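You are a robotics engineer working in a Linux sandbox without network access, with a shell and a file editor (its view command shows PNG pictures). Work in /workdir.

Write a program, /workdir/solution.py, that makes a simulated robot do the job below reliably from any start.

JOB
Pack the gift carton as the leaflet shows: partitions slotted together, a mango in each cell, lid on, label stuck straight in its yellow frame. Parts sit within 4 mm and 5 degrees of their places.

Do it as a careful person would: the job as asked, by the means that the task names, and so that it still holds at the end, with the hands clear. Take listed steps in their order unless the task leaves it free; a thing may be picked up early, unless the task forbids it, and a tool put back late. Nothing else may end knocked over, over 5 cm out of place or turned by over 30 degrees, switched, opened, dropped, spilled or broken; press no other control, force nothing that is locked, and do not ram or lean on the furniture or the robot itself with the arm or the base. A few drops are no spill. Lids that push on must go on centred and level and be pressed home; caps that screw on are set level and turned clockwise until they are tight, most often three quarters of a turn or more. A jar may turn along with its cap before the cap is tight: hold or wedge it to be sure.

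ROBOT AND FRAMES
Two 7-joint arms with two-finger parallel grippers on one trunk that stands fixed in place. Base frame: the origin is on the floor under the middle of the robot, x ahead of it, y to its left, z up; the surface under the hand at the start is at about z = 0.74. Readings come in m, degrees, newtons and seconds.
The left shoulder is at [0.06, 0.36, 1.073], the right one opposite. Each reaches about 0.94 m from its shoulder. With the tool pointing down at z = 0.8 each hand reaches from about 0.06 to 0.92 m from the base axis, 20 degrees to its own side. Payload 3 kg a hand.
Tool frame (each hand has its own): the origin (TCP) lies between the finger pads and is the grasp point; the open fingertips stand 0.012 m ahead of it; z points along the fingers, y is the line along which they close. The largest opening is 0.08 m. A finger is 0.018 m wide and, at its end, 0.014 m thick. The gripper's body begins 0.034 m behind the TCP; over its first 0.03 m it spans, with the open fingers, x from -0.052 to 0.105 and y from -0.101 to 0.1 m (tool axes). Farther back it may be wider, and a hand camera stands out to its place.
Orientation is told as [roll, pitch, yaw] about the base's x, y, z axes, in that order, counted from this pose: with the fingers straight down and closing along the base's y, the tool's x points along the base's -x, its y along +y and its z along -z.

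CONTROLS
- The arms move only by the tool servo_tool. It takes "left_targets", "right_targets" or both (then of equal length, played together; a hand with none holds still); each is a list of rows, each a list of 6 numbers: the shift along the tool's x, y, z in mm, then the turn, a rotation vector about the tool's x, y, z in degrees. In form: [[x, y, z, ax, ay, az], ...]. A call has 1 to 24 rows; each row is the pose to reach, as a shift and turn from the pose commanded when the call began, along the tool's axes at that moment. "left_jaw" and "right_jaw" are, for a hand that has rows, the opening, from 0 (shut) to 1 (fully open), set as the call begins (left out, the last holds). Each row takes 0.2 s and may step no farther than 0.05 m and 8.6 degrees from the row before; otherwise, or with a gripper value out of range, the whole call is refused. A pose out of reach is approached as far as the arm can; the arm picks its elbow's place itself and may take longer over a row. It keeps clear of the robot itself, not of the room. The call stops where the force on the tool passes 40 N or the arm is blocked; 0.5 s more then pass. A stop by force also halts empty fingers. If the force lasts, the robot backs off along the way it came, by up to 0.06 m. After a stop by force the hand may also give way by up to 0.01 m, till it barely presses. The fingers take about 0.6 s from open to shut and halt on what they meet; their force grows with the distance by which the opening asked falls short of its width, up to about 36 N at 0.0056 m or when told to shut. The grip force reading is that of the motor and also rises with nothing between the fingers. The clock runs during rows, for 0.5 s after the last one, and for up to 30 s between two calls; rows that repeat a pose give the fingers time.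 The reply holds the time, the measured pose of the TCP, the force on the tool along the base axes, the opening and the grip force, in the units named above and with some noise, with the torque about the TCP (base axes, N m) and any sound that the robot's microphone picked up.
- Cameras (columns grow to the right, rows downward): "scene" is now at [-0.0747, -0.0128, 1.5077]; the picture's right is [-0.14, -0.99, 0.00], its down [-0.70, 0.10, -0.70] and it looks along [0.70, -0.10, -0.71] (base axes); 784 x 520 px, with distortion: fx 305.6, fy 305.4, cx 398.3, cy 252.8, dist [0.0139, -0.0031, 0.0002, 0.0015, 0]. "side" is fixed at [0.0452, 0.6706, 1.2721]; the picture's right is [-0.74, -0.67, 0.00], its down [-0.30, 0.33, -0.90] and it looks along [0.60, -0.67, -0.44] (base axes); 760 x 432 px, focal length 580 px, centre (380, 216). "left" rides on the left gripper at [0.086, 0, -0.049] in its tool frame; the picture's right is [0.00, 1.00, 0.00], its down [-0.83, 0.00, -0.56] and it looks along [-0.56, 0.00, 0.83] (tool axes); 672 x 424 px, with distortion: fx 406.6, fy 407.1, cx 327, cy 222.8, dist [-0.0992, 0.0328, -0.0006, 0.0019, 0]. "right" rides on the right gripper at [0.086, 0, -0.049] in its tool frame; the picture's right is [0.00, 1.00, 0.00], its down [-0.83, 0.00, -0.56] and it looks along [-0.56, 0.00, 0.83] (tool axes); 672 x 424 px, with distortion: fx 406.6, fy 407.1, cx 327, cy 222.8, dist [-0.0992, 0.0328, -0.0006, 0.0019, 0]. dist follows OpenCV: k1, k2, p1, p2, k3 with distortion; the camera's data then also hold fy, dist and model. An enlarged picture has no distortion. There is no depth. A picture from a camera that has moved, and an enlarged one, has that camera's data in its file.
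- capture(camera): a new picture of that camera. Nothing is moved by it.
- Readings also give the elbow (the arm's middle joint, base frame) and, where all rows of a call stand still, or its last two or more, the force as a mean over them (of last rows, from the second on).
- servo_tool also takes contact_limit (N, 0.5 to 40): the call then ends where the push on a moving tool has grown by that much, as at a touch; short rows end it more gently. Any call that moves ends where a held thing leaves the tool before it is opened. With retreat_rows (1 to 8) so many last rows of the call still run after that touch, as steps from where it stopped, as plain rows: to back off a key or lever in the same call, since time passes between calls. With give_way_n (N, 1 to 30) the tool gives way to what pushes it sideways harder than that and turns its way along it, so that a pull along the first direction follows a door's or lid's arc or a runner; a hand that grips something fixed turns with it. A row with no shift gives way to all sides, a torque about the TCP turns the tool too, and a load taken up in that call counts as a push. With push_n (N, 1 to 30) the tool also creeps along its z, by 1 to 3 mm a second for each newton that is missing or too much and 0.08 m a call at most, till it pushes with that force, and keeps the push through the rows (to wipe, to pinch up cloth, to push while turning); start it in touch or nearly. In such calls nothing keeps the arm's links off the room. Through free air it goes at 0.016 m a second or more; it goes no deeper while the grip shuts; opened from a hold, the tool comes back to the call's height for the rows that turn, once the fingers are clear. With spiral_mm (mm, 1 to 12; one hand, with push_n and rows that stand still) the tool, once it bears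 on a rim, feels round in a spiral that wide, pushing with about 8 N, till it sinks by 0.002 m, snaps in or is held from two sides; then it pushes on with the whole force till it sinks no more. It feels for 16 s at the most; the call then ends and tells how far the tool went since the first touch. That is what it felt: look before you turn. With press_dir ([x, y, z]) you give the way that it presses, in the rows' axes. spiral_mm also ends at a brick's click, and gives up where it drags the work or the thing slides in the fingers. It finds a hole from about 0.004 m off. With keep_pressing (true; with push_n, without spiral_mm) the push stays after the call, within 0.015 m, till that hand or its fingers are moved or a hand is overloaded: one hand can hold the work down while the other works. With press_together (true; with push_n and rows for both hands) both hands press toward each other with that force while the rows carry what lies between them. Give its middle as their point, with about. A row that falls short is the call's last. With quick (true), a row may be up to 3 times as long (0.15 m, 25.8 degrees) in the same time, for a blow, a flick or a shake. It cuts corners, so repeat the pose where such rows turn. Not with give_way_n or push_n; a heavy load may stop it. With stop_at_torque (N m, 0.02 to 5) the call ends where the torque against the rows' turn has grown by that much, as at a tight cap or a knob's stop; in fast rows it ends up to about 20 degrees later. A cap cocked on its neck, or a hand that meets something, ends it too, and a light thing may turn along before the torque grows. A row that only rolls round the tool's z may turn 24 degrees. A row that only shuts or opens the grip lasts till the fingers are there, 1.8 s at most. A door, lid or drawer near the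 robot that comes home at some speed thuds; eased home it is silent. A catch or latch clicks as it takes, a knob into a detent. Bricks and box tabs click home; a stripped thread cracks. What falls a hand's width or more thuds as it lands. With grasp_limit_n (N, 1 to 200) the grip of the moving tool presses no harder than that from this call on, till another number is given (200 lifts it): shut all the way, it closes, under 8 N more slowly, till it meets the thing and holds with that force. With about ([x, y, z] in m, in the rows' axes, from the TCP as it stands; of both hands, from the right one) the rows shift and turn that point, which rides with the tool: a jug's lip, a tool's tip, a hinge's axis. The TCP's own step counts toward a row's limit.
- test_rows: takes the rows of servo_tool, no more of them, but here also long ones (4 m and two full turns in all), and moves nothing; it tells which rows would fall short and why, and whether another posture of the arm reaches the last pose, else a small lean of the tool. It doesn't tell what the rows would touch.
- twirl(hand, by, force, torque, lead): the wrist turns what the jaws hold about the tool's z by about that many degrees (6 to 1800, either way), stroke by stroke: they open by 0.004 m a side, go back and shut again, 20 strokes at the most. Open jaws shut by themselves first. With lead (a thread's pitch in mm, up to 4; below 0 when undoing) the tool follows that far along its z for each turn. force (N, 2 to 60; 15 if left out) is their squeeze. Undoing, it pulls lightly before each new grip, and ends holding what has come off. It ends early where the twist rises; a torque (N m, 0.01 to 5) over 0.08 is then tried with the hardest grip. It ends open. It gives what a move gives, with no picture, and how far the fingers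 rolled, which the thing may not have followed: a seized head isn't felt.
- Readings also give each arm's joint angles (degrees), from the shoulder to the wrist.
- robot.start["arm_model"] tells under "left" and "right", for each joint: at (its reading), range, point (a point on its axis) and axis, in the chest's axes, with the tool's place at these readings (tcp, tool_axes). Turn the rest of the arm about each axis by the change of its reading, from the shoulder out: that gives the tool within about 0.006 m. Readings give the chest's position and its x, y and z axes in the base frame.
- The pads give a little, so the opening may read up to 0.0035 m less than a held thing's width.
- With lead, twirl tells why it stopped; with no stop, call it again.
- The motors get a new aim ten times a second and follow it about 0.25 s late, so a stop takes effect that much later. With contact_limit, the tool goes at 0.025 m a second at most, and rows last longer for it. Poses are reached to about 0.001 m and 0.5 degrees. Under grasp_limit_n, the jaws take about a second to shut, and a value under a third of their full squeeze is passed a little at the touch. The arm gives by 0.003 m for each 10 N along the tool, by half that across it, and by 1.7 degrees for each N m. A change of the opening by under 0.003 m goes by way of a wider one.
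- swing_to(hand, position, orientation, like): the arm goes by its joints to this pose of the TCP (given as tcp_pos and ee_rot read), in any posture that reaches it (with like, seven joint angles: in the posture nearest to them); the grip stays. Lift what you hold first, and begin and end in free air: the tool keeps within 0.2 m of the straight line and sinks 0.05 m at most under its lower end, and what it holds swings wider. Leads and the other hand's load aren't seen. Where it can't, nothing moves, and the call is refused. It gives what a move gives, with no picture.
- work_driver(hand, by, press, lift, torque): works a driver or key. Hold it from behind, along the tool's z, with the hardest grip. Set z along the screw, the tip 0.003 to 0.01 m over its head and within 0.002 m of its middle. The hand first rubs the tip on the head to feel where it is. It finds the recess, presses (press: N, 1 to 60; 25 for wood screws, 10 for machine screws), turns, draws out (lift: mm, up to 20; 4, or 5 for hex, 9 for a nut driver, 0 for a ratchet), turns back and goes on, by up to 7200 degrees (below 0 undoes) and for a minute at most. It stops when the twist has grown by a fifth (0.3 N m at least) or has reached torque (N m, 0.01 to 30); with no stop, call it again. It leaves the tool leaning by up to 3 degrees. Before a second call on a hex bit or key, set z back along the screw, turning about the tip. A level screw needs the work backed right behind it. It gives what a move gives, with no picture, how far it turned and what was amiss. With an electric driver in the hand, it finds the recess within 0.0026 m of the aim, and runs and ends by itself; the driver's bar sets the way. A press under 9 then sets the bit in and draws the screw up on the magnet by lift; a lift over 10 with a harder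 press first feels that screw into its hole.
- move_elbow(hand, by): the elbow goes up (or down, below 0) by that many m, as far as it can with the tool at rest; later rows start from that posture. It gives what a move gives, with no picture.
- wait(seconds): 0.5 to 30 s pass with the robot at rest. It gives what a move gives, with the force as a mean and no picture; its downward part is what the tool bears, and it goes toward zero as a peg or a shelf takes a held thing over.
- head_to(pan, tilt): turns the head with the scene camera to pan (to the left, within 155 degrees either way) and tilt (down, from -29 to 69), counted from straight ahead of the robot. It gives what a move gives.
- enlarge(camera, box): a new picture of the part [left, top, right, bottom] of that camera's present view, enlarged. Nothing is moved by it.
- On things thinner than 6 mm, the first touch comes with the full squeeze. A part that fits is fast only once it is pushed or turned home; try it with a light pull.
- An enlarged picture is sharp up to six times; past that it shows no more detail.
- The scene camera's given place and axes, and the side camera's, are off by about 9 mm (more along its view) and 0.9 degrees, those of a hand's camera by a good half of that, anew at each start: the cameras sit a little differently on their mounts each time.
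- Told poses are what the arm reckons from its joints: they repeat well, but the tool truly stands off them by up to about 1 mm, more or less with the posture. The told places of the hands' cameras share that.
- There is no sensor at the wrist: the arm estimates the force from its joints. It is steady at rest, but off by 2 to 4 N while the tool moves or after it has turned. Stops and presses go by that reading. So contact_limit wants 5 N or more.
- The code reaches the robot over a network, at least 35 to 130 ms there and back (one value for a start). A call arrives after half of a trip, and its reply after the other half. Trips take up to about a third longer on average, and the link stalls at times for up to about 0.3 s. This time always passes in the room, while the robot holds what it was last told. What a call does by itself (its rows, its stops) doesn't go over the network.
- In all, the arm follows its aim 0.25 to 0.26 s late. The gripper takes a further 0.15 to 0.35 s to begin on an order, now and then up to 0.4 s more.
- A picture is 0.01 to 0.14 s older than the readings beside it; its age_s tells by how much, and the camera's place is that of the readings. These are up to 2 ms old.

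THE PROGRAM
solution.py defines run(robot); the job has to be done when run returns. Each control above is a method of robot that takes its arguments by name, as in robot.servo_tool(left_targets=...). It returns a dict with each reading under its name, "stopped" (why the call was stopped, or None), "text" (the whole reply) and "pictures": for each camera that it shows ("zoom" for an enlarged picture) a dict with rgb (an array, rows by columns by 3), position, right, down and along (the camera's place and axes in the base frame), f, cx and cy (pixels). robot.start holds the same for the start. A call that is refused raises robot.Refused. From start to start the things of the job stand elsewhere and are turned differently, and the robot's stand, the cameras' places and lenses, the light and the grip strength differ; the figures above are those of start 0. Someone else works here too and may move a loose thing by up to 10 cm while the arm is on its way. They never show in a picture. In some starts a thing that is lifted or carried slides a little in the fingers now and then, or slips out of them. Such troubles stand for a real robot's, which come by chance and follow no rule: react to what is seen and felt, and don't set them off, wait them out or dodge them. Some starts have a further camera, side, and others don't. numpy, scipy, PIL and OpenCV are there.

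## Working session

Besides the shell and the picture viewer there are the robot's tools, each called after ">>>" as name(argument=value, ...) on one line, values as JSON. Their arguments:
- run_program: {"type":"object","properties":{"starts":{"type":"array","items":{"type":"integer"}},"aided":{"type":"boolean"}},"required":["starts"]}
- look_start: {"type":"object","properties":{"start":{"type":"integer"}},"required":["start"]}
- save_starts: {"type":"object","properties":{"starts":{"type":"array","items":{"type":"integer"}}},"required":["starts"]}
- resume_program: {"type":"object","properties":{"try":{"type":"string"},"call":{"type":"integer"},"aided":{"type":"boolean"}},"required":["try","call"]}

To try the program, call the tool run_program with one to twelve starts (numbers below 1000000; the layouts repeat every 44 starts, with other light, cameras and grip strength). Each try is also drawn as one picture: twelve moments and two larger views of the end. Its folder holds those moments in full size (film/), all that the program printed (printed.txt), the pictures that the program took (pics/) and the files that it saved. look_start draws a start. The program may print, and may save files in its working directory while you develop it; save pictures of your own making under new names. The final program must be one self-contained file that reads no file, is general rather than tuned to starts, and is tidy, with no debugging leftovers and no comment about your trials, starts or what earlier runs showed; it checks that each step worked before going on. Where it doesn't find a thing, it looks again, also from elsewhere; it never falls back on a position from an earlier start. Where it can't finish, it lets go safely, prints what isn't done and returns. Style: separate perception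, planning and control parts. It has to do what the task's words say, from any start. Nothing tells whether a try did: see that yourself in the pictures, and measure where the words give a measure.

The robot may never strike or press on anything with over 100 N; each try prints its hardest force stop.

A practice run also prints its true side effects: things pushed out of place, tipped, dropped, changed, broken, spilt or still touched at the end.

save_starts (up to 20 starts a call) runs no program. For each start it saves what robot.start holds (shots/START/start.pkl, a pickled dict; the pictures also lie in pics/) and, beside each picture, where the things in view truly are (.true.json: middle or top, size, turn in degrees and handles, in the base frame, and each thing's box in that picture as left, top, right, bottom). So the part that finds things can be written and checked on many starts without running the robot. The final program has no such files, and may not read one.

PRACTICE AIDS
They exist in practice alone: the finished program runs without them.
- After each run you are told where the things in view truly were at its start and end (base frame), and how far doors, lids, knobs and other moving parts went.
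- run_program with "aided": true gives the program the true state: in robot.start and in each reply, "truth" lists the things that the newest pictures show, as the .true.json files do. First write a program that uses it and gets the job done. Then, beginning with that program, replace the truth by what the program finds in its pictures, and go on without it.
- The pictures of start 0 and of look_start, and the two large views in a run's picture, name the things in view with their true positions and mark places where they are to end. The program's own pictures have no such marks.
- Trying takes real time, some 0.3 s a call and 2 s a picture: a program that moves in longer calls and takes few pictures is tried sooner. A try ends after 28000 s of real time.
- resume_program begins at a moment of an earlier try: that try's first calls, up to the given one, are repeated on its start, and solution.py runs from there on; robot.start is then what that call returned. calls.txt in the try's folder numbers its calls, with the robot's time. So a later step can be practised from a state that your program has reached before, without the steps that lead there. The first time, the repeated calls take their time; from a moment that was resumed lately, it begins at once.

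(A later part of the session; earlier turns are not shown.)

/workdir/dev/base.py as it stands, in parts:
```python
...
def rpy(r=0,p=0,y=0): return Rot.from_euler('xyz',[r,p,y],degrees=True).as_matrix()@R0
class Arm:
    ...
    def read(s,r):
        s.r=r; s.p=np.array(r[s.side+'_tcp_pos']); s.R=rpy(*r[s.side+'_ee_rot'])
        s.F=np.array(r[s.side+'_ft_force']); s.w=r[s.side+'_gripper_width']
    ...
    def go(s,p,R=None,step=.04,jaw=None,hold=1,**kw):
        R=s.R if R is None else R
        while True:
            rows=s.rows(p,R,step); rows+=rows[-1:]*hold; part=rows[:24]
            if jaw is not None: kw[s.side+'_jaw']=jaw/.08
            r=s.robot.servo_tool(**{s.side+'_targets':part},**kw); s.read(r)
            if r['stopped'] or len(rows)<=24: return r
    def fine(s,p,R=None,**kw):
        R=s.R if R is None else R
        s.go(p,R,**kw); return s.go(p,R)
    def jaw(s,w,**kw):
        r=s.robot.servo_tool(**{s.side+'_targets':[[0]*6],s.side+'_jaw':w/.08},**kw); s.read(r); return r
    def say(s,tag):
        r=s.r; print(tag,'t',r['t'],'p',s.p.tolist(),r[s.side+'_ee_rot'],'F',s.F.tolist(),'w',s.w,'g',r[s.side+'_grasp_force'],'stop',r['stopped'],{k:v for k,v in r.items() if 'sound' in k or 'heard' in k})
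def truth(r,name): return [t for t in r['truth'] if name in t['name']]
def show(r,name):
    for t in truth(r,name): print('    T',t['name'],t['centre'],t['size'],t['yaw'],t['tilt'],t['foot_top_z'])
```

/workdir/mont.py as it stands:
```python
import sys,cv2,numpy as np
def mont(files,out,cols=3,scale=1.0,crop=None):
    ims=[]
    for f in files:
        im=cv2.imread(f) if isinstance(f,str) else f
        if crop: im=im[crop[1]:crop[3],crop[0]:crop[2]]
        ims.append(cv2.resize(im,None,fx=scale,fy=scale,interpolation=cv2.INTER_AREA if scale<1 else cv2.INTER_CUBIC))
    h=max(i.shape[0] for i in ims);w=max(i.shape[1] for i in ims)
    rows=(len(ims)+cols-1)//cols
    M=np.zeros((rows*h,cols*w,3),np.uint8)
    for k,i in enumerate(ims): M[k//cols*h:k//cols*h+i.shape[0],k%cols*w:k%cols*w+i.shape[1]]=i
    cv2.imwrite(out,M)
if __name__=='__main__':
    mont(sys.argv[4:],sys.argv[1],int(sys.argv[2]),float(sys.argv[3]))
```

View /tmp/m.png

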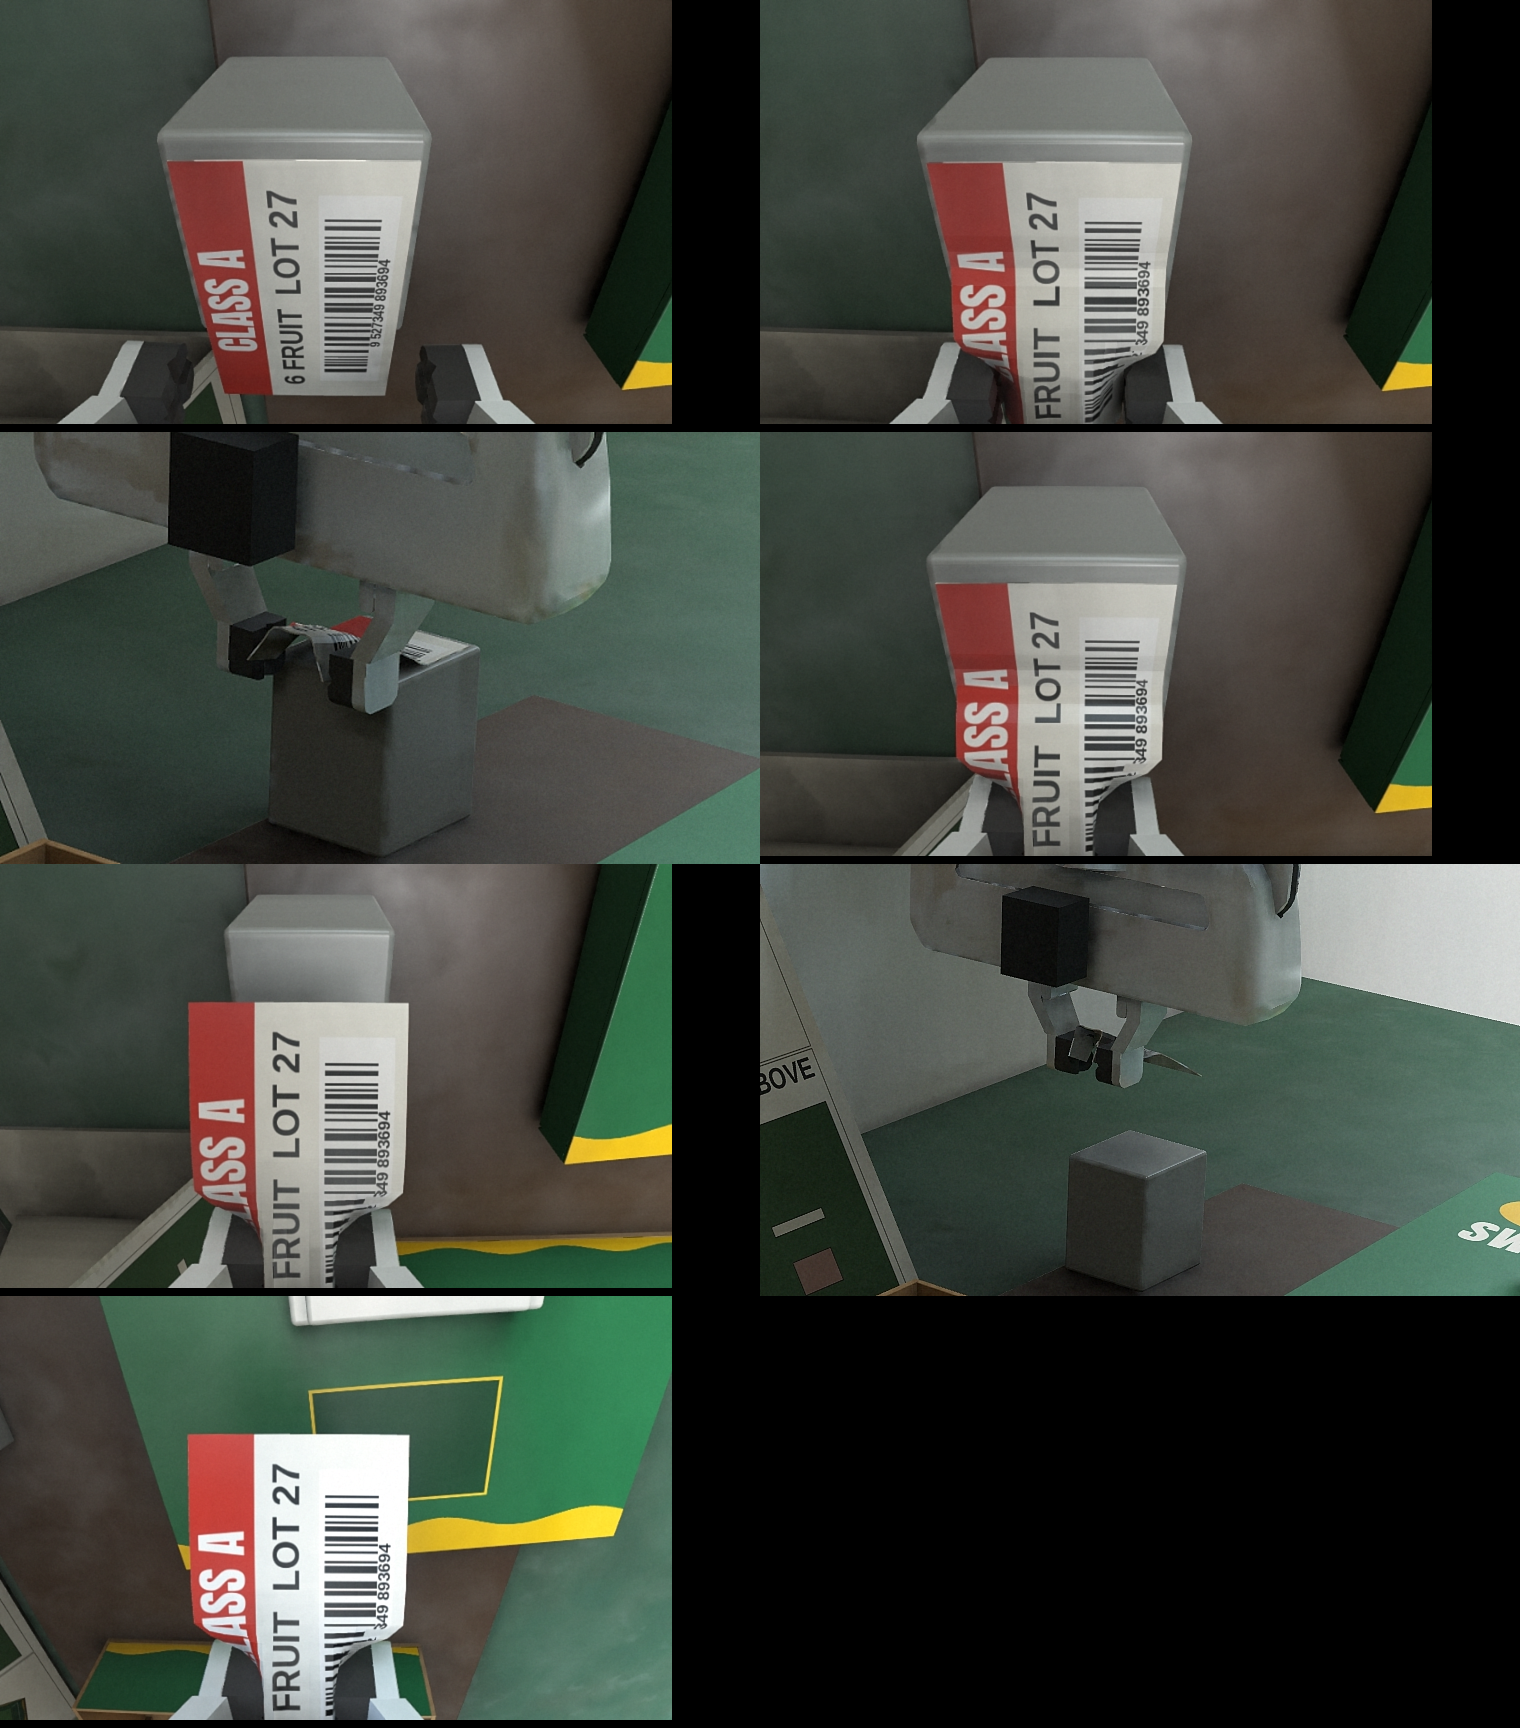

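```bash
cd /workdir; cat > dev/e1.py <<'E'
def run(robot):
    L=Arm(robot,'left'); A=Arm(robot,'right')
    lab=np.array(truth(robot.start,'label')[0]['centre'])
    g=lab+[0,.021,0]
    R=rpy(0,0,90)
    A.go(g+[0,0,.08],R,jaw=.06); A.say('above')
    A.fine(g+[0,0,.008],R); A.say('at')
    for w in (.046,.042,.038):
        r=A.jaw(w); r=robot.wait(seconds=.5); A.read(r); A.say('closed'); show(r,'label')
        robot.enlarge(camera='side',box=[400,120,480,180])
    robot.capture(camera='right')
    r=A.go(g+[0,0,.014],R,step=.002); A.say('up'); show(r,'label')
    r=A.go(g+[0,0,.05],R,step=.01); A.say('up'); show(r,'label')
    robot.capture(camera='right')
    robot.enlarge(camera='side',box=[390,90,490,180])
    r=A.go([.65,-.35,.9],R); A.say('carry'); show(r,'label')
    robot.capture(camera='right')
E
cat dev/base.py dev/e1.py > solution.py
```

```text
(no output)
```

>>> run_program(starts=[0], aided=true)

```text
start 0: the program ran to its end; ended at 22 s after 19 calls; force stops 0; side effects: none; picture: runs/006_start0/film.png
truly, at the start (base frame, m): two-slot partition middle [0.645, 0.105, 0.774], turned 0.0 degrees; one-slot partition middle [0.645, 0.14, 0.774], turned 0.0 degrees; one-slot partition middle [0.645, 0.175, 0.774], turned 0.0 degrees; gift mango middle [0.535, 0.245, 0.773], turned 2.0 degrees; gift mango middle [0.536, 0.344, 0.773], turned 175.0 degrees; gift mango middle [0.65, 0.252, 0.772], turned -4.0 degrees; gift mango middle [0.653, 0.335, 0.773], turned 1.0 degrees; gift mango middle [0.771, 0.254, 0.773], turned -178.0 degrees; gift mango middle [0.77, 0.335, 0.773], turned -4.0 degrees; carton lid middle [0.562, -0.425, 0.774], turned -175.0 degrees; class label middle [0.797, -0.36, 0.808], turned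 -90.0 degrees; gift carton middle [0.645, -0.06, 0.779], turned -90.0 degrees; folded orange t-shirt middle [0.644, 0.557, 0.769], turned -89.0 degrees; gift carton board middle [0.645, -0.06, 0.774], turned -90.0 degrees; folded orange t-shirt middle [0.638, 0.563, 0.75], turned -91.0 degrees; gift carton leaflet middle [0.935, -0.06, 0.873], turned -90.0 degrees
truly, at the end (base frame, m): two-slot partition middle [0.645, 0.105, 0.774], turned 0.0 degrees; one-slot partition middle [0.645, 0.14, 0.774], turned 0.0 degrees; one-slot partition middle [0.645, 0.175, 0.774], turned 0.0 degrees; gift mango middle [0.535, 0.245, 0.773], turned 2.0 degrees; gift mango middle [0.536, 0.344, 0.773], turned 175.0 degrees; gift mango middle [0.65, 0.252, 0.772], turned -4.0 degrees; gift mango middle [0.653, 0.335, 0.773], turned 1.0 degrees; gift mango middle [0.771, 0.254, 0.773], turned -178.0 degrees; gift mango middle [0.77, 0.335, 0.773], turned -4.0 degrees; carton lid middle [0.562, -0.425, 0.774], turned -175.0 degrees; class label middle [0.797, -0.36, 0.808], turned -90.0 degrees; folded orange t-shirt middle [0.644, 0.557, 0.769], turned -89.0 degrees; gift carton board middle [0.645, -0.06, 0.774], turned -90.0 degrees; gift carton middle [0.645, -0.06, 0.779], turned -90.0 degrees; folded orange t-shirt middle [0.638, 0.563, 0.75], turned -91.0 degrees; gift carton leaflet middle [0.935, -0.06, 0.873], turned -90.0 degrees
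above t 3.2 p [0.7967, -0.3393, 0.8878] [0.0, 0.0, 90.1] F [0.0, -0.2, -1.7] w 0.06 g 0.0 stop None {}
at t 5.3 p [0.7978, -0.3391, 0.8155] [-0.1, 0.0, 90.0] F [0.0, 0.6, -1.5] w 0.06 g 0.1 stop None {}
closed t 7.3 p [0.7978, -0.3392, 0.816] [0.0, 0.0, 89.7] F [0.0, 1.1, -1.1] w 0.046 g 0.0 stop None {}
    T class label [0.797, -0.36, 0.808] [0.07, 0.044, 0.0] -90.0 0 [0.808, 0.809]
closed t 9.9 p [0.7973, -0.339, 0.8159] [0.0, 0.0, 89.7] F [0.3, 0.1, -1.9] w 0.0422 g 0.3 stop None {}
    T class label [0.797, -0.36, 0.814] [0.07, 0.044, 0.0] -90.0 17 [0.808, 0.821]
closed t 16.5 p [0.7973, -0.339, 0.8158] [0.0, 0.0, 89.7] F [-0.5, 0.1, -1.8] w 0.0383 g 0.4 stop None {}
    T class label [0.797, -0.361, 0.817] [0.07, 0.044, 0.0] -90.0 26 [0.808, 0.826]
up t 18.2 p [0.7972, -0.339, 0.822] [0.0, 0.0, 90.2] F [-1.2, 0.1, -1.7] w 0.0383 g 0.1 stop None {}
    T class label [0.797, -0.362, 0.822] [0.07, 0.044, 0.0] -90.0 37 [0.808, 0.836]
up t 19.8 p [0.7967, -0.3389, 0.8582] [-0.1, 0.0, 89.7] F [0.0, 0.7, -0.9] w 0.0383 g 0.1 stop None {}
    T class label [0.797, -0.37, 0.828] [0.07, 0.044, 0.0] -90.0 41 [0.808, 0.848]
carry t 21.6 p [0.6496, -0.3505, 0.9001] [0.0, 0.0, 90.2] F [-0.4, 1.1, -1.2] w 0.0383 g 0.1 stop None {}
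    T class label [0.797, -0.36, 0.808] [0.07, 0.044, 0.0] -90.0 2 [0.807, 0.809]
```

```bash
cd /workdir; cat > last.sh <<'E'
#!/bin/bash
# usage: last.sh [skip] [count] [cols] [scale] [run]
R=${5:-$(ls -d runs/* | sort | tail -1)}
F=$(ls $R/pics/*.png | grep -v '/000_' | tail -n +$((${1:-0}+1)) | head -${2:-8})
echo $R $(for f in $F; do basename $f; done)
python3 mont.py /tmp/m.png ${3:-2} ${4:-1.0} $F
E
chmod +x last.sh; ./last.sh 0 9 3 0.75
```

```text
runs/006_start0 007_zoom.png 010_zoom.png 014_zoom.png 015_right.png 018_right.png 019_zoom.png 022_right.png
```

View /tmp/m.png

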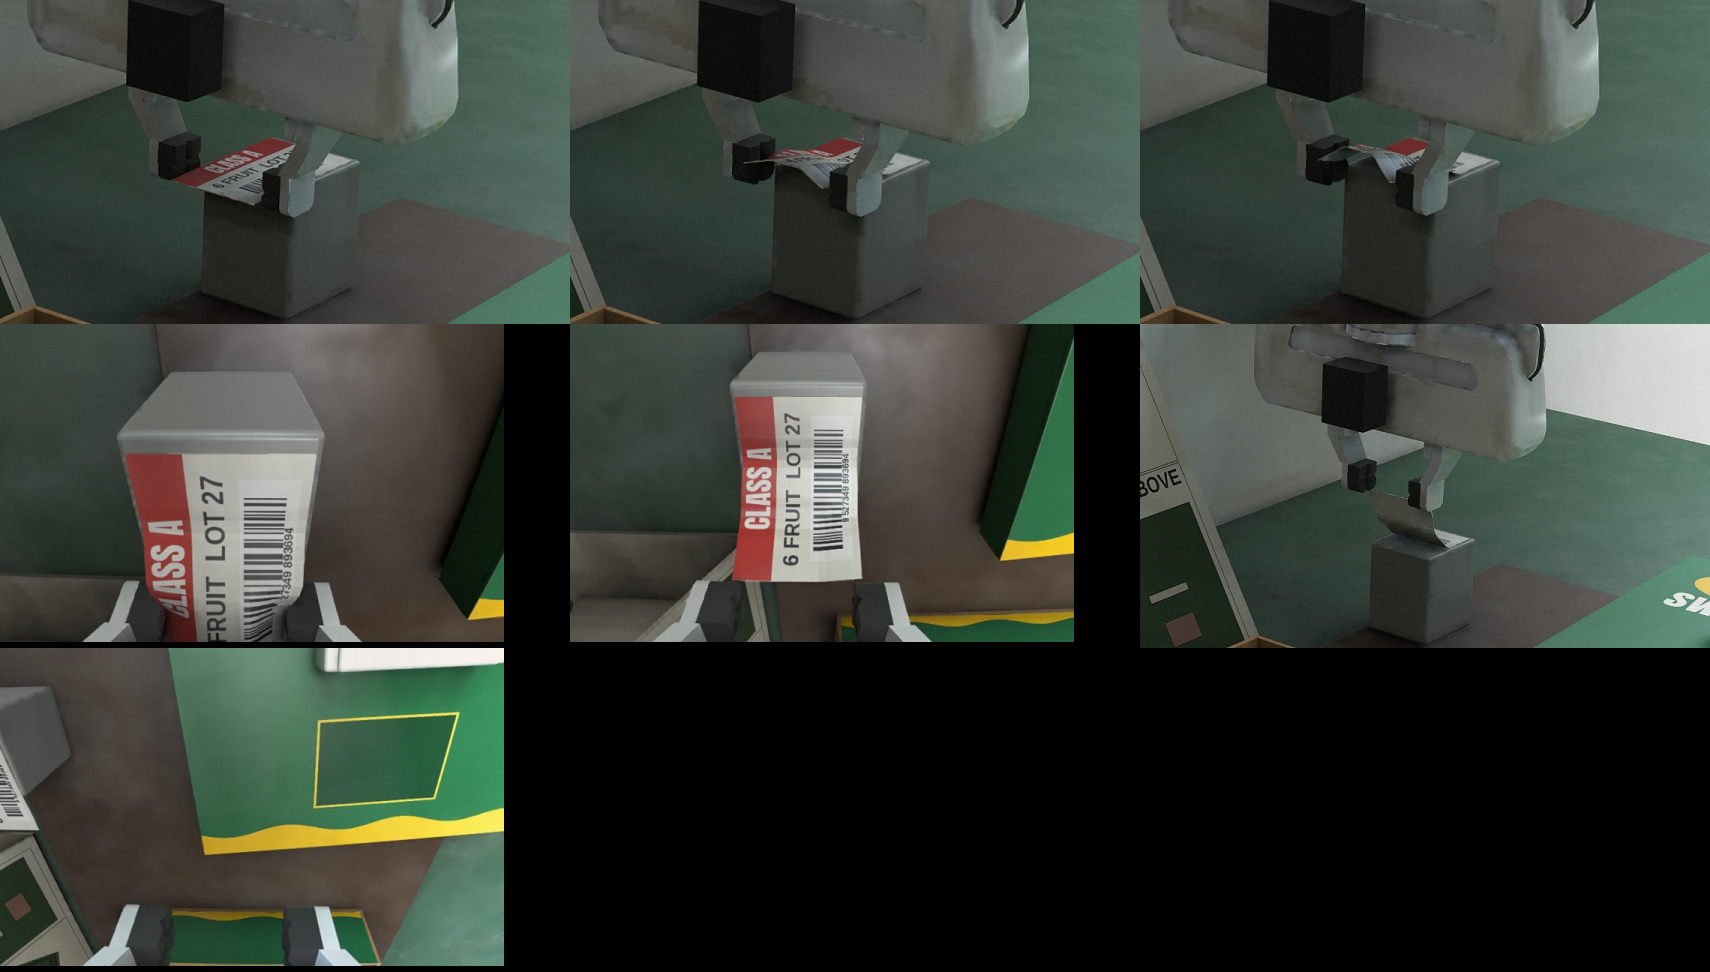

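```bash
cd /workdir; cat > dev/vis.py <<'E'
import json,cv2,numpy as np,pickle
def load(path):
    p=json.load(open(path.replace('.png','.json')))
    p['rgb']=cv2.imread(path)[:,:,::-1].copy()
    return p
class View:
    def __init__(s,p):
        s.rgb=p['rgb']; s.c=np.array(p['position'],float)
        M=np.array([p['right'],p['down'],p['along']],float); u,_,vt=np.linalg.svd(M); s.M=u@vt
        s.fx=p['f']; s.fy=p.get('fy',p['f']); s.cx=p['cx']; s.cy=p['cy']; s.k=np.array(p.get('dist',[0]*5),float)
    def project(s,P):
        q=(np.asarray(P,float)-s.c)@s.M.T
        x=q[...,0]/q[...,2]; y=q[...,1]/q[...,2]; r=x*x+y*y; k1,k2,p1,p2,k3=s.k
        g=1+k1*r+k2*r*r+k3*r**3
        return np.stack([s.fx*(x*g+2*p1*x*y+p2*(r+2*x*x))+s.cx,s.fy*(y*g+p1*(r+2*y*y)+2*p2*x*y)+s.cy],-1)
    def ray(s,uv):
        uv=np.asarray(uv,float).reshape(-1,1,2)
        K=np.array([[s.fx,0,s.cx],[0,s.fy,s.cy],[0,0,1]])
        n=cv2.undistortPointsIter(uv,K,s.k,None,None,(3,30,1e-9)).reshape(-1,2)
        return np.c_[n,np.ones(len(n))]@s.M
    def onz(s,uv,z):
        d=s.ray(uv); return s.c+d*((z-s.c[2])/d[:,2])[:,None]
    def top(s,c,z,half,res=.0005,yaw=0):
        a=np.arange(half[0],-half[0]-1e-9,-res); b=np.arange(half[1],-half[1]-1e-9,-res)
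        X,Y=np.meshgrid(a,b,indexing='ij'); co,si=np.cos(np.radians(yaw)),np.sin(np.radians(yaw))
        uv=s.project(np.stack([c[0]+co*X-si*Y,c[1]+si*X+co*Y,np.full_like(X,z)],-1)).astype(np.float32)
        return cv2.remap(s.rgb,uv[...,0],uv[...,1],cv2.INTER_CUBIC)
E
python3 -c "
import sys; sys.path.insert(0,'dev')
from vis import *
v=View(load('runs/003_start0/pics/017_right.png'))
a=v.top((.562,-.425),.776,(.15,.15),.0004,-175+90)
v=View(load('runs/003_start0/pics/006_zoom.png'))
b=v.top((.562,-.425),.776,(.15,.15),.0004,-175+90)
im=np.hstack([a,b])[:,:,::-1].copy()
for k in range(0,751,25):
    for o in (0,751):
        cv2.line(im,(o+k,0),(o+k,8 if k%125 else 20),(0,0,255),1); cv2.line(im,(o,k),(o+(8 if k%125 else 20),k),(0,0,255),1)
cv2.imwrite('/tmp/m.png',im)
"
```

```text
(no output)
```

View /tmp/m.png

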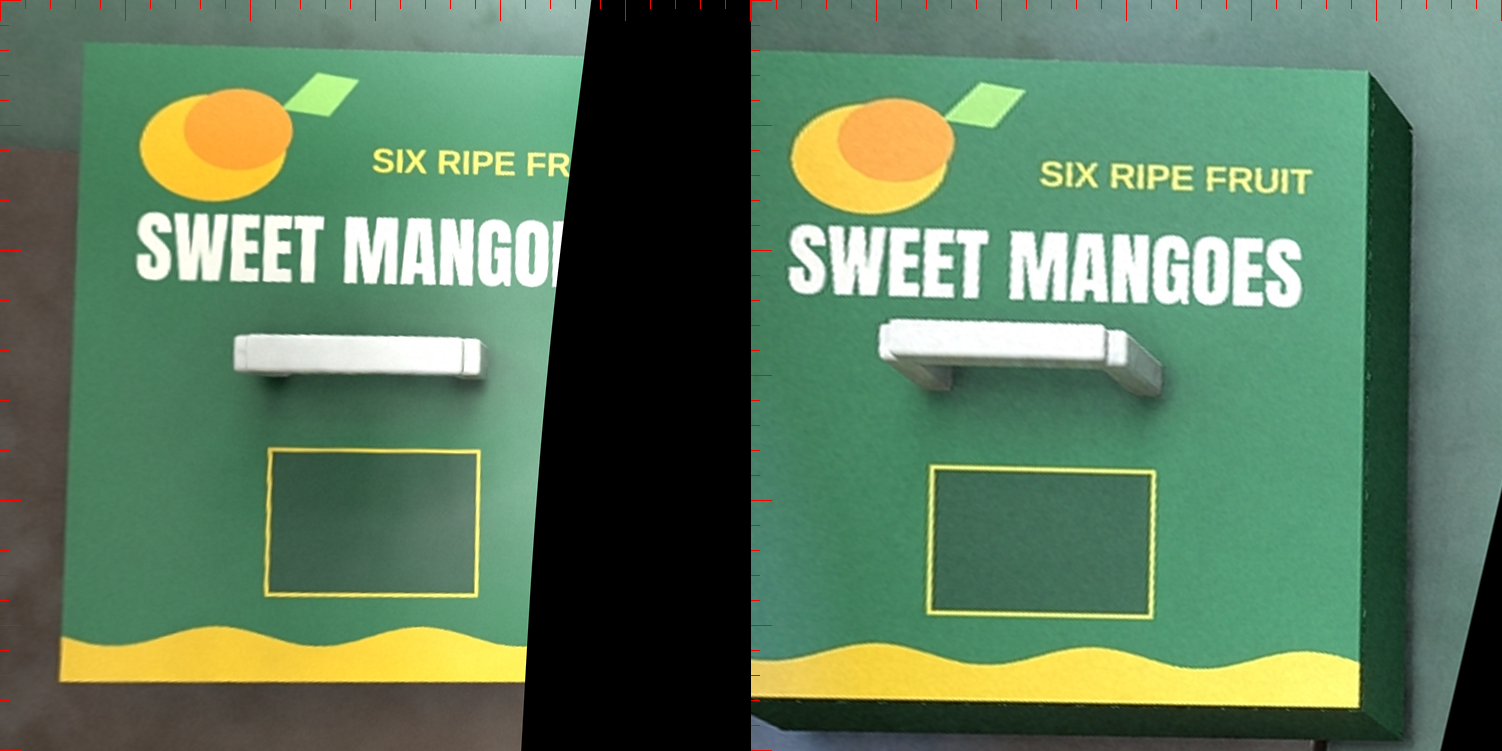

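```bash
cd /workdir; cat > dev/e1.py <<'E'
def proj(p,P):
    q=np.array([p['right'],p['down'],p['along']])@(np.array(P)-p['position'])
    return np.array([p['cx'],p['cy']])+p['f']*q[:2]/q[2]
def zoom(robot,P,half=.08,cam='side'):
    p=robot.start['pictures'][cam]; c=proj(p,P); h=p['f']*half/np.linalg.norm(np.array(P)-p['position'])
    return robot.enlarge(camera=cam,box=[int(c[0]-h*1.5),int(c[1]-h),int(c[0]+h*1.5),int(c[1]+h)])
def run(robot):
    L=Arm(robot,'left'); A=Arm(robot,'right')
    lab=np.array(truth(robot.start,'label')[0]['centre'])
    lid=truth(robot.start,'lid')[0]; ya=lid['yaw']+90; u=np.array([math.cos(math.radians(ya)),math.sin(math.radians(ya)),0]); v=np.array([-u[1],u[0],0])
    fr=np.array(lid['centre'])-.062*u; fr[2]=.775
    g=lab+[0,.021,0]
    R=rpy(0,0,90)
    A.go(g+[0,0,.08],R,jaw=.06); A.say('above')
    A.fine(g+[0,0,.007],R); A.say('at')
    r=A.jaw(.024); r=robot.wait(seconds=.5); A.read(r); A.say('closed'); show(r,'label')
    zoom(robot,g,.05)
    r=A.go(g+[0,-.008,.045],R,step=.005); A.say('up'); show(r,'label')
    robot.capture(camera='right')
    zoom(robot,A.p,.05)
    R=rpy(0,0,90+ya); q=fr+.021*v
    r=A.go(q+[0,0,.09],R); A.say('carry'); show(r,'label')
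    r=A.fine(q+[0,0,.035],R); A.say('over'); show(r,'label')
    robot.capture(camera='right')
    r=A.go(q+[0,0,.013],R,step=.004); A.say('down'); show(r,'label')
    robot.capture(camera='right')
    zoom(robot,A.p,.05)
    r=A.jaw(.05); A.say('open'); show(r,'label')
    robot.capture(camera='right')
    r=A.go(q+[0,0,.05],R,step=.01); A.say('up'); show(r,'label')
    robot.capture(camera='right')
    zoom(robot,q,.05)
    A.jaw(0)
    for d in (0,-.022,.022):
        A.go(fr+d*v+[0,0,.02],R); r=A.go(fr+d*v+[0,0,.005],R,step=.002,contact_limit=6); A.say('press'); show(r,'label'); 
        A.go(fr+d*v+[0,0,.02],R)
    r=A.go(q+[0,0,.06],R,jaw=.08); show(r,'label')
    robot.capture(camera='right')
    zoom(robot,q,.05)
E
cat dev/base.py dev/e1.py > solution.py
```

```text
(no output)
```

>>> run_program(starts=[5], aided=true)

```text
start 5: the program ran to its end; ended at 45 s after 34 calls; force stops 0; side effects: carton label is still touched; picture: runs/007_start5/film.png
truly, at the start (base frame, m): two-slot partition middle [0.695, 0.055, 0.774], turned 0.0 degrees; one-slot partition middle [0.695, 0.09, 0.774], turned 0.0 degrees; one-slot partition middle [0.695, 0.125, 0.774], turned 0.0 degrees; gift mango middle [0.585, 0.195, 0.773], turned 2.0 degrees; gift mango middle [0.586, 0.294, 0.773], turned 175.0 degrees; gift mango middle [0.7, 0.202, 0.772], turned -4.0 degrees; gift mango middle [0.703, 0.285, 0.773], turned 1.0 degrees; gift mango middle [0.821, 0.204, 0.773], turned -178.0 degrees; gift mango middle [0.82, 0.285, 0.773], turned -4.0 degrees; carton lid middle [0.557, -0.424, 0.774], turned -99.0 degrees; class label middle [0.847, -0.41, 0.808], turned -90.0 degrees; folded orange t-shirt middle [0.694, 0.507, 0.769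], turned -89.0 degrees; folded orange t-shirt middle [0.688, 0.513, 0.75], turned -91.0 degrees; gift carton middle [0.695, -0.11, 0.779], turned -90.0 degrees; gift carton board middle [0.695, -0.11, 0.774], turned -90.0 degrees
truly, at the end (base frame, m): two-slot partition middle [0.695, 0.055, 0.774], turned 0.0 degrees; one-slot partition middle [0.695, 0.09, 0.774], turned 0.0 degrees; one-slot partition middle [0.695, 0.125, 0.774], turned 0.0 degrees; gift mango middle [0.585, 0.195, 0.773], turned 2.0 degrees; gift mango middle [0.586, 0.294, 0.773], turned 175.0 degrees; gift mango middle [0.7, 0.202, 0.772], turned -4.0 degrees; gift mango middle [0.703, 0.285, 0.773], turned 1.0 degrees; gift mango middle [0.821, 0.204, 0.773], turned -178.0 degrees; gift mango middle [0.82, 0.285, 0.773], turned -4.0 degrees; carton lid middle [0.557, -0.424, 0.774], turned -99.0 degrees; class label middle [0.496, -0.415, 0.827], turned -99.0 degrees; folded orange t-shirt middle [0.694, 0.507, 0.769], turned -89.0 degrees; folded orange t-shirt middle [0.688, 0.513, 0.75], turned -91.0 degrees; gift carton board middle [0.695, -0.11, 0.774], turned -90.0 degrees; gift carton middle [0.695, -0.11, 0.779], turned -90.0 degrees
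.8156] [0.1, 0.3, 90.0] F [1.1, 5.1, -1.8] w 0.0601 g 0.1 stop None {}
closed t 8.1 p [0.847, -0.389, 0.8156] [0.1, 0.3, 90.0] F [1.0, 4.5, -2.0] w 0.0356 g 25.0 stop None {}
    T class label [0.847, -0.41, 0.813] [0.07, 0.044, 0.0] -91.0 14 [0.808, 0.819]
up t 10.6 p [0.8467, -0.3971, 0.8523] [-0.1, -0.1, 90.0] F [0.6, 5.0, -3.1] w 0.0356 g 25.0 stop None {}
    T class label [0.847, -0.418, 0.845] [0.07, 0.044, 0.0] -89.0 13 [0.838, 0.852]
carry t 13.4 p [0.4985, -0.3938, 0.8654] [0.0, 0.0, 81.0] F [0.3, 5.6, -1.9] w 0.0361 g 24.9 stop None {}
    T class label [0.495, -0.415, 0.857] [0.07, 0.044, 0.0] -99.0 4 [0.855, 0.86]
over t 15.7 p [0.4992, -0.3942, 0.8105] [0.0, 0.0, 81.0] F [0.8, 4.5, -3.4] w 0.0361 g 24.8 stop None {}
    T class label [0.496, -0.415, 0.803] [0.07, 0.044, 0.0] -99.0 4 [0.8, 0.805]
down t 17.8 p [0.4992, -0.3936, 0.789] [0.0, 0.0, 81.0] F [-0.8, 3.5, 1.4] w 0.0361 g 25.3 stop None {}
    T class label [0.496, -0.415, 0.781] [0.07, 0.044, 0.0] -99.0 5 [0.778, 0.783]
open t 23.7 p [0.4994, -0.3935, 0.7889] [0.0, 0.0, 81.0] F [-0.5, 4.6, 1.4] w 0.0363 g 0.1 stop None {}
    T class label [0.496, -0.415, 0.781] [0.07, 0.044, 0.0] -99.0 5 [0.778, 0.783]
up t 25.4 p [0.4986, -0.3931, 0.8238] [0.0, 0.0, 81.0] F [0.0, 5.7, -4.3] w 0.0363 g 0.0 stop None {}
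    T class label [0.495, -0.414, 0.816] [0.07, 0.044, 0.0] -99.0 4 [0.813, 0.818]
press t 34.0 p [0.4954, -0.4146, 0.7891] [0.0, 0.0, 81.0] F [0.1, 0.1, 0.4] w 0.0361 g 25.1 stop stopped in row 5 (right hand): the force on the tool changed by as much as was asked; the commanded pose now lies on the row's line, as far along as the tool got {}
    T class label [0.492, -0.436, 0.781] [0.07, 0.044, 0.0] -99.0 5 [0.779, 0.783]
press t 37.6 p [0.4921, -0.4358, 0.7892] [0.0, 0.0, 81.0] F [-0.9, -0.8, 0.9] w 0.0361 g 24.4 stop stopped in row 5 (right hand): the force on the tool changed by as much as was asked; the commanded pose now lies on the row's line, as far along as the tool got {}
    T class label [0.489, -0.457, 0.781] [0.07, 0.044, 0.0] -99.0 5 [0.779, 0.783]
press t 41.5 p [0.499, -0.3925, 0.7891] [0.0, 0.0, 81.0] F [-0.5, 0.0, 0.8] w 0.0361 g 25.1 stop stopped in row 5 (right hand): the force on the tool changed by as much as was asked; the commanded pose now lies on the row's line, as far along as the tool got {}
    T class label [0.496, -0.414, 0.781] [0.07, 0.044, 0.0] -99.0 4 [0.779, 0.784]
    T class label [0.496, -0.415, 0.827] [0.07, 0.044, 0.0] -99.0 4 [0.824, 0.829]
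```

```bash
cd /workdir; ./last.sh 0 12 3 0.75
```

```text
runs/007_start5 007_zoom.png 009_right.png 010_zoom.png 015_right.png 018_right.png 019_zoom.png 022_right.png 024_right.png 025_zoom.png 040_right.png 041_zoom.png
```

View /tmp/m.png

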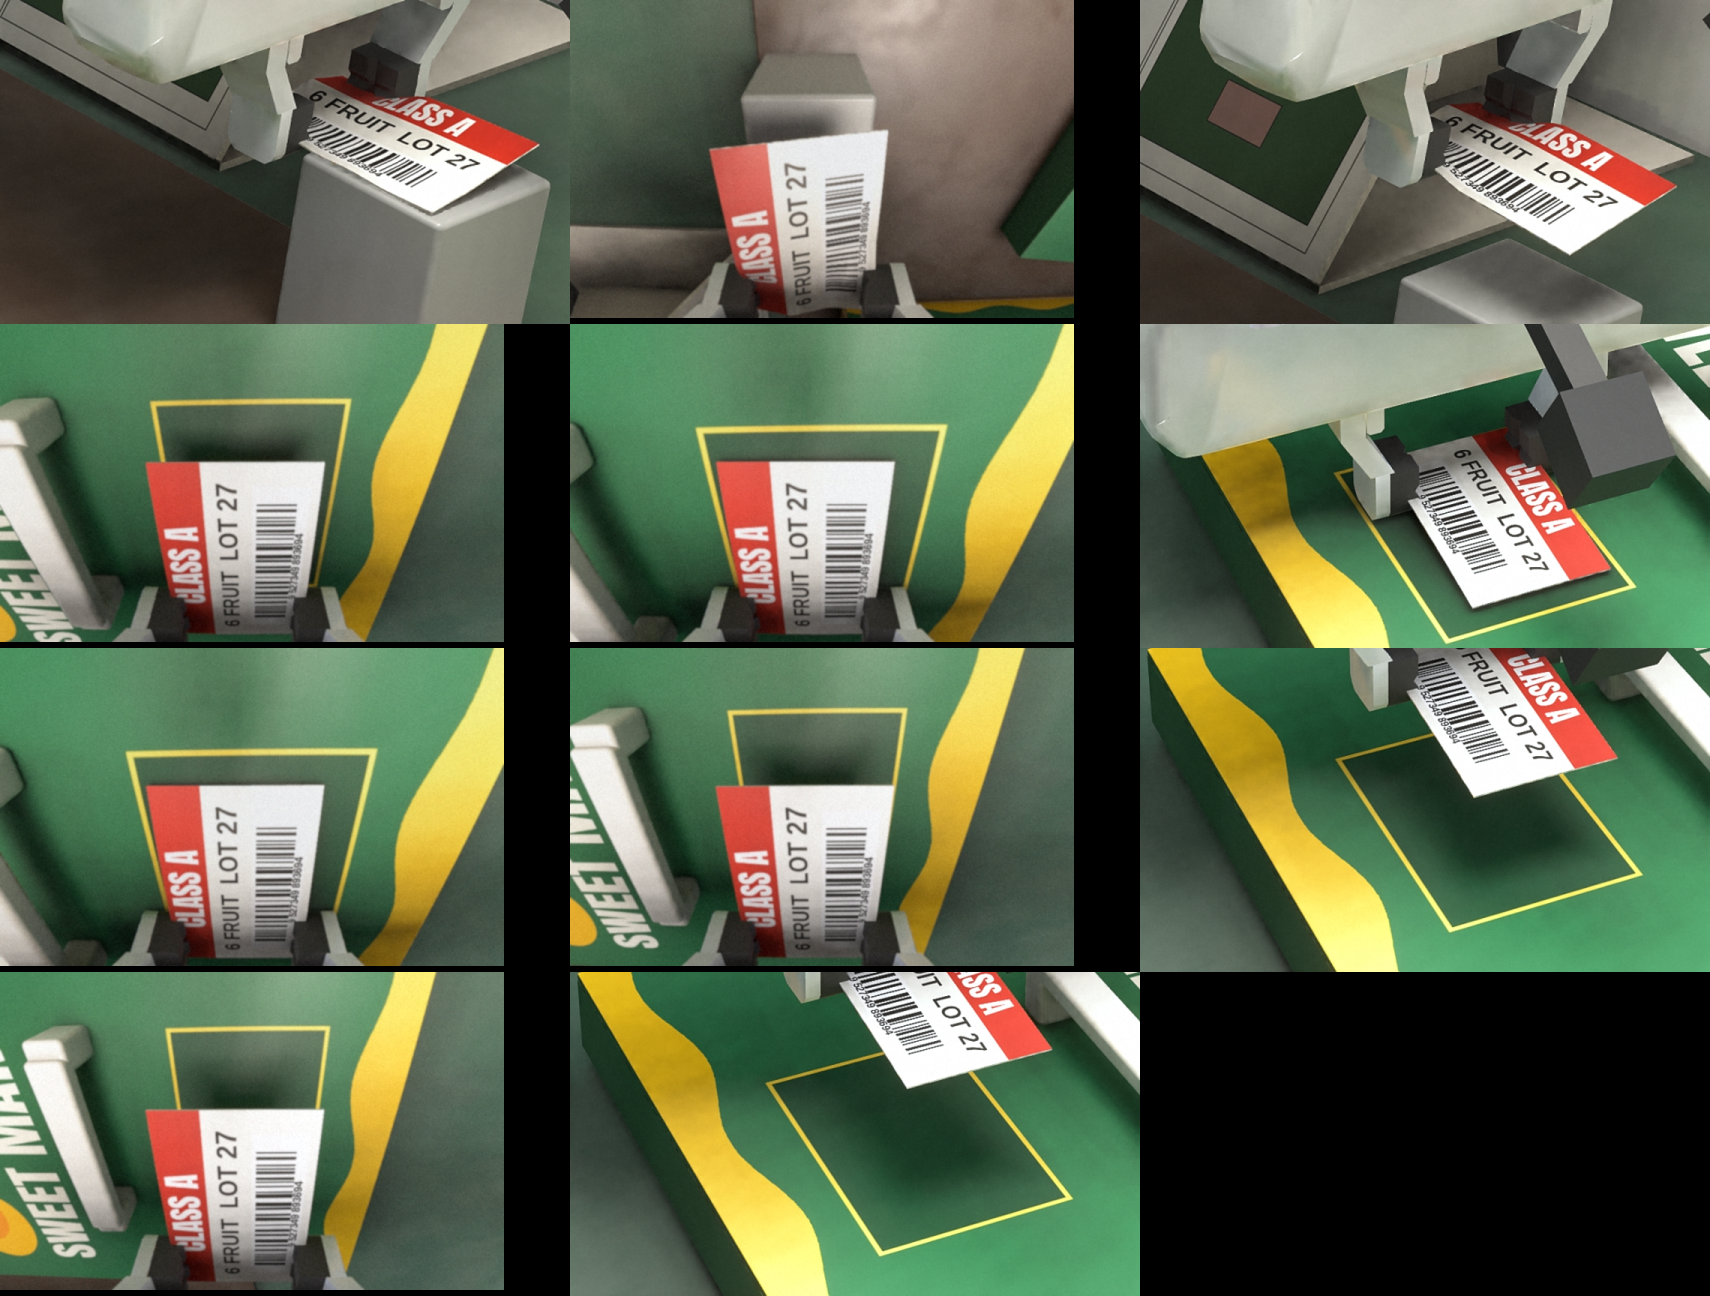

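```bash
cd /workdir; cat runs/007_start5/printed.txt | cut -c1-200| head -30; P=runs/007_start5/pics; python3 -c "
from mont import *
P='runs/007_start5/pics/'
a=cv2.imread(P+'007_zoom.png')[20:260,260:620]; b=cv2.imread(P+'010_zoom.png')[20:260,260:620]; c=cv2.imread(P+'019_zoom.png')[60:300,220:580]; d=cv2.imread(P+'040_right.png')[184:424,140:500]
e=cv2.imread('runs/006_start0/pics/007_zoom.png')[80:320,130:490]; f=cv2.imread('runs/006_start0/pics/019_zoom.png')[110:350,200:560]
mont([a,b,c,d,e,f],'/tmp/m.png',2,2.0)"
```

```text
above t 3.5 p [0.847, -0.3887, 0.8868] [0.0, -0.2, 90.0] F [0.7, 5.2, -1.2] w 0.0601 g 0.1 stop None {}
at t 5.7 p [0.847, -0.389, 0.8156] [0.1, 0.3, 90.0] F [1.1, 5.1, -1.8] w 0.0601 g 0.1 stop None {}
closed t 8.1 p [0.847, -0.389, 0.8156] [0.1, 0.3, 90.0] F [1.0, 4.5, -2.0] w 0.0356 g 25.0 stop None {}
    T class label [0.847, -0.41, 0.813] [0.07, 0.044, 0.0] -91.0 14 [0.808, 0.819]
up t 10.6 p [0.8467, -0.3971, 0.8523] [-0.1, -0.1, 90.0] F [0.6, 5.0, -3.1] w 0.0356 g 25.0 stop None {}
    T class label [0.847, -0.418, 0.845] [0.07, 0.044, 0.0] -89.0 13 [0.838, 0.852]
carry t 13.4 p [0.4985, -0.3938, 0.8654] [0.0, 0.0, 81.0] F [0.3, 5.6, -1.9] w 0.0361 g 24.9 stop None {}
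    T class label [0.495, -0.415, 0.857] [0.07, 0.044, 0.0] -99.0 4 [0.855, 0.86]
over t 15.7 p [0.4992, -0.3942, 0.8105] [0.0, 0.0, 81.0] F [0.8, 4.5, -3.4] w 0.0361 g 24.8 stop None {}
    T class label [0.496, -0.415, 0.803] [0.07, 0.044, 0.0] -99.0 4 [0.8, 0.805]
down t 17.8 p [0.4992, -0.3936, 0.789] [0.0, 0.0, 81.0] F [-0.8, 3.5, 1.4] w 0.0361 g 25.3 stop None {}
    T class label [0.496, -0.415, 0.781] [0.07, 0.044, 0.0] -99.0 5 [0.778, 0.783]
open t 23.7 p [0.4994, -0.3935, 0.7889] [0.0, 0.0, 81.0] F [-0.5, 4.6, 1.4] w 0.0363 g 0.1 stop None {}
    T class label [0.496, -0.415, 0.781] [0.07, 0.044, 0.0] -99.0 5 [0.778, 0.783]
up t 25.4 p [0.4986, -0.3931, 0.8238] [0.0, 0.0, 81.0] F [0.0, 5.7, -4.3] w 0.0363 g 0.0 stop None {}
    T class label [0.495, -0.414, 0.816] [0.07, 0.044, 0.0] -99.0 4 [0.813, 0.818]
press t 34.0 p [0.4954, -0.4146, 0.7891] [0.0, 0.0, 81.0] F [0.1, 0.1, 0.4] w 0.0361 g 25.1 stop stopped in row 5 (right hand): the force on the tool changed by as much as was asked; the commanded pos
    T class label [0.492, -0.436, 0.781] [0.07, 0.044, 0.0] -99.0 5 [0.779, 0.783]
press t 37.6 p [0.4921, -0.4358, 0.7892] [0.0, 0.0, 81.0] F [-0.9, -0.8, 0.9] w 0.0361 g 24.4 stop stopped in row 5 (right hand): the force on the tool changed by as much as was asked; the commanded p
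    T class label [0.489, -0.457, 0.781] [0.07, 0.044, 0.0] -99.0 5 [0.779, 0.783]
press t 41.5 p [0.499, -0.3925, 0.7891] [0.0, 0.0, 81.0] F [-0.5, 0.0, 0.8] w 0.0361 g 25.1 stop stopped in row 5 (right hand): the force on the tool changed by as much as was asked; the commanded pos
    T class label [0.496, -0.414, 0.781] [0.07, 0.044, 0.0] -99.0 4 [0.779, 0.784]
    T class label [0.496, -0.415, 0.827] [0.07, 0.044, 0.0] -99.0 4 [0.824, 0.829]
```

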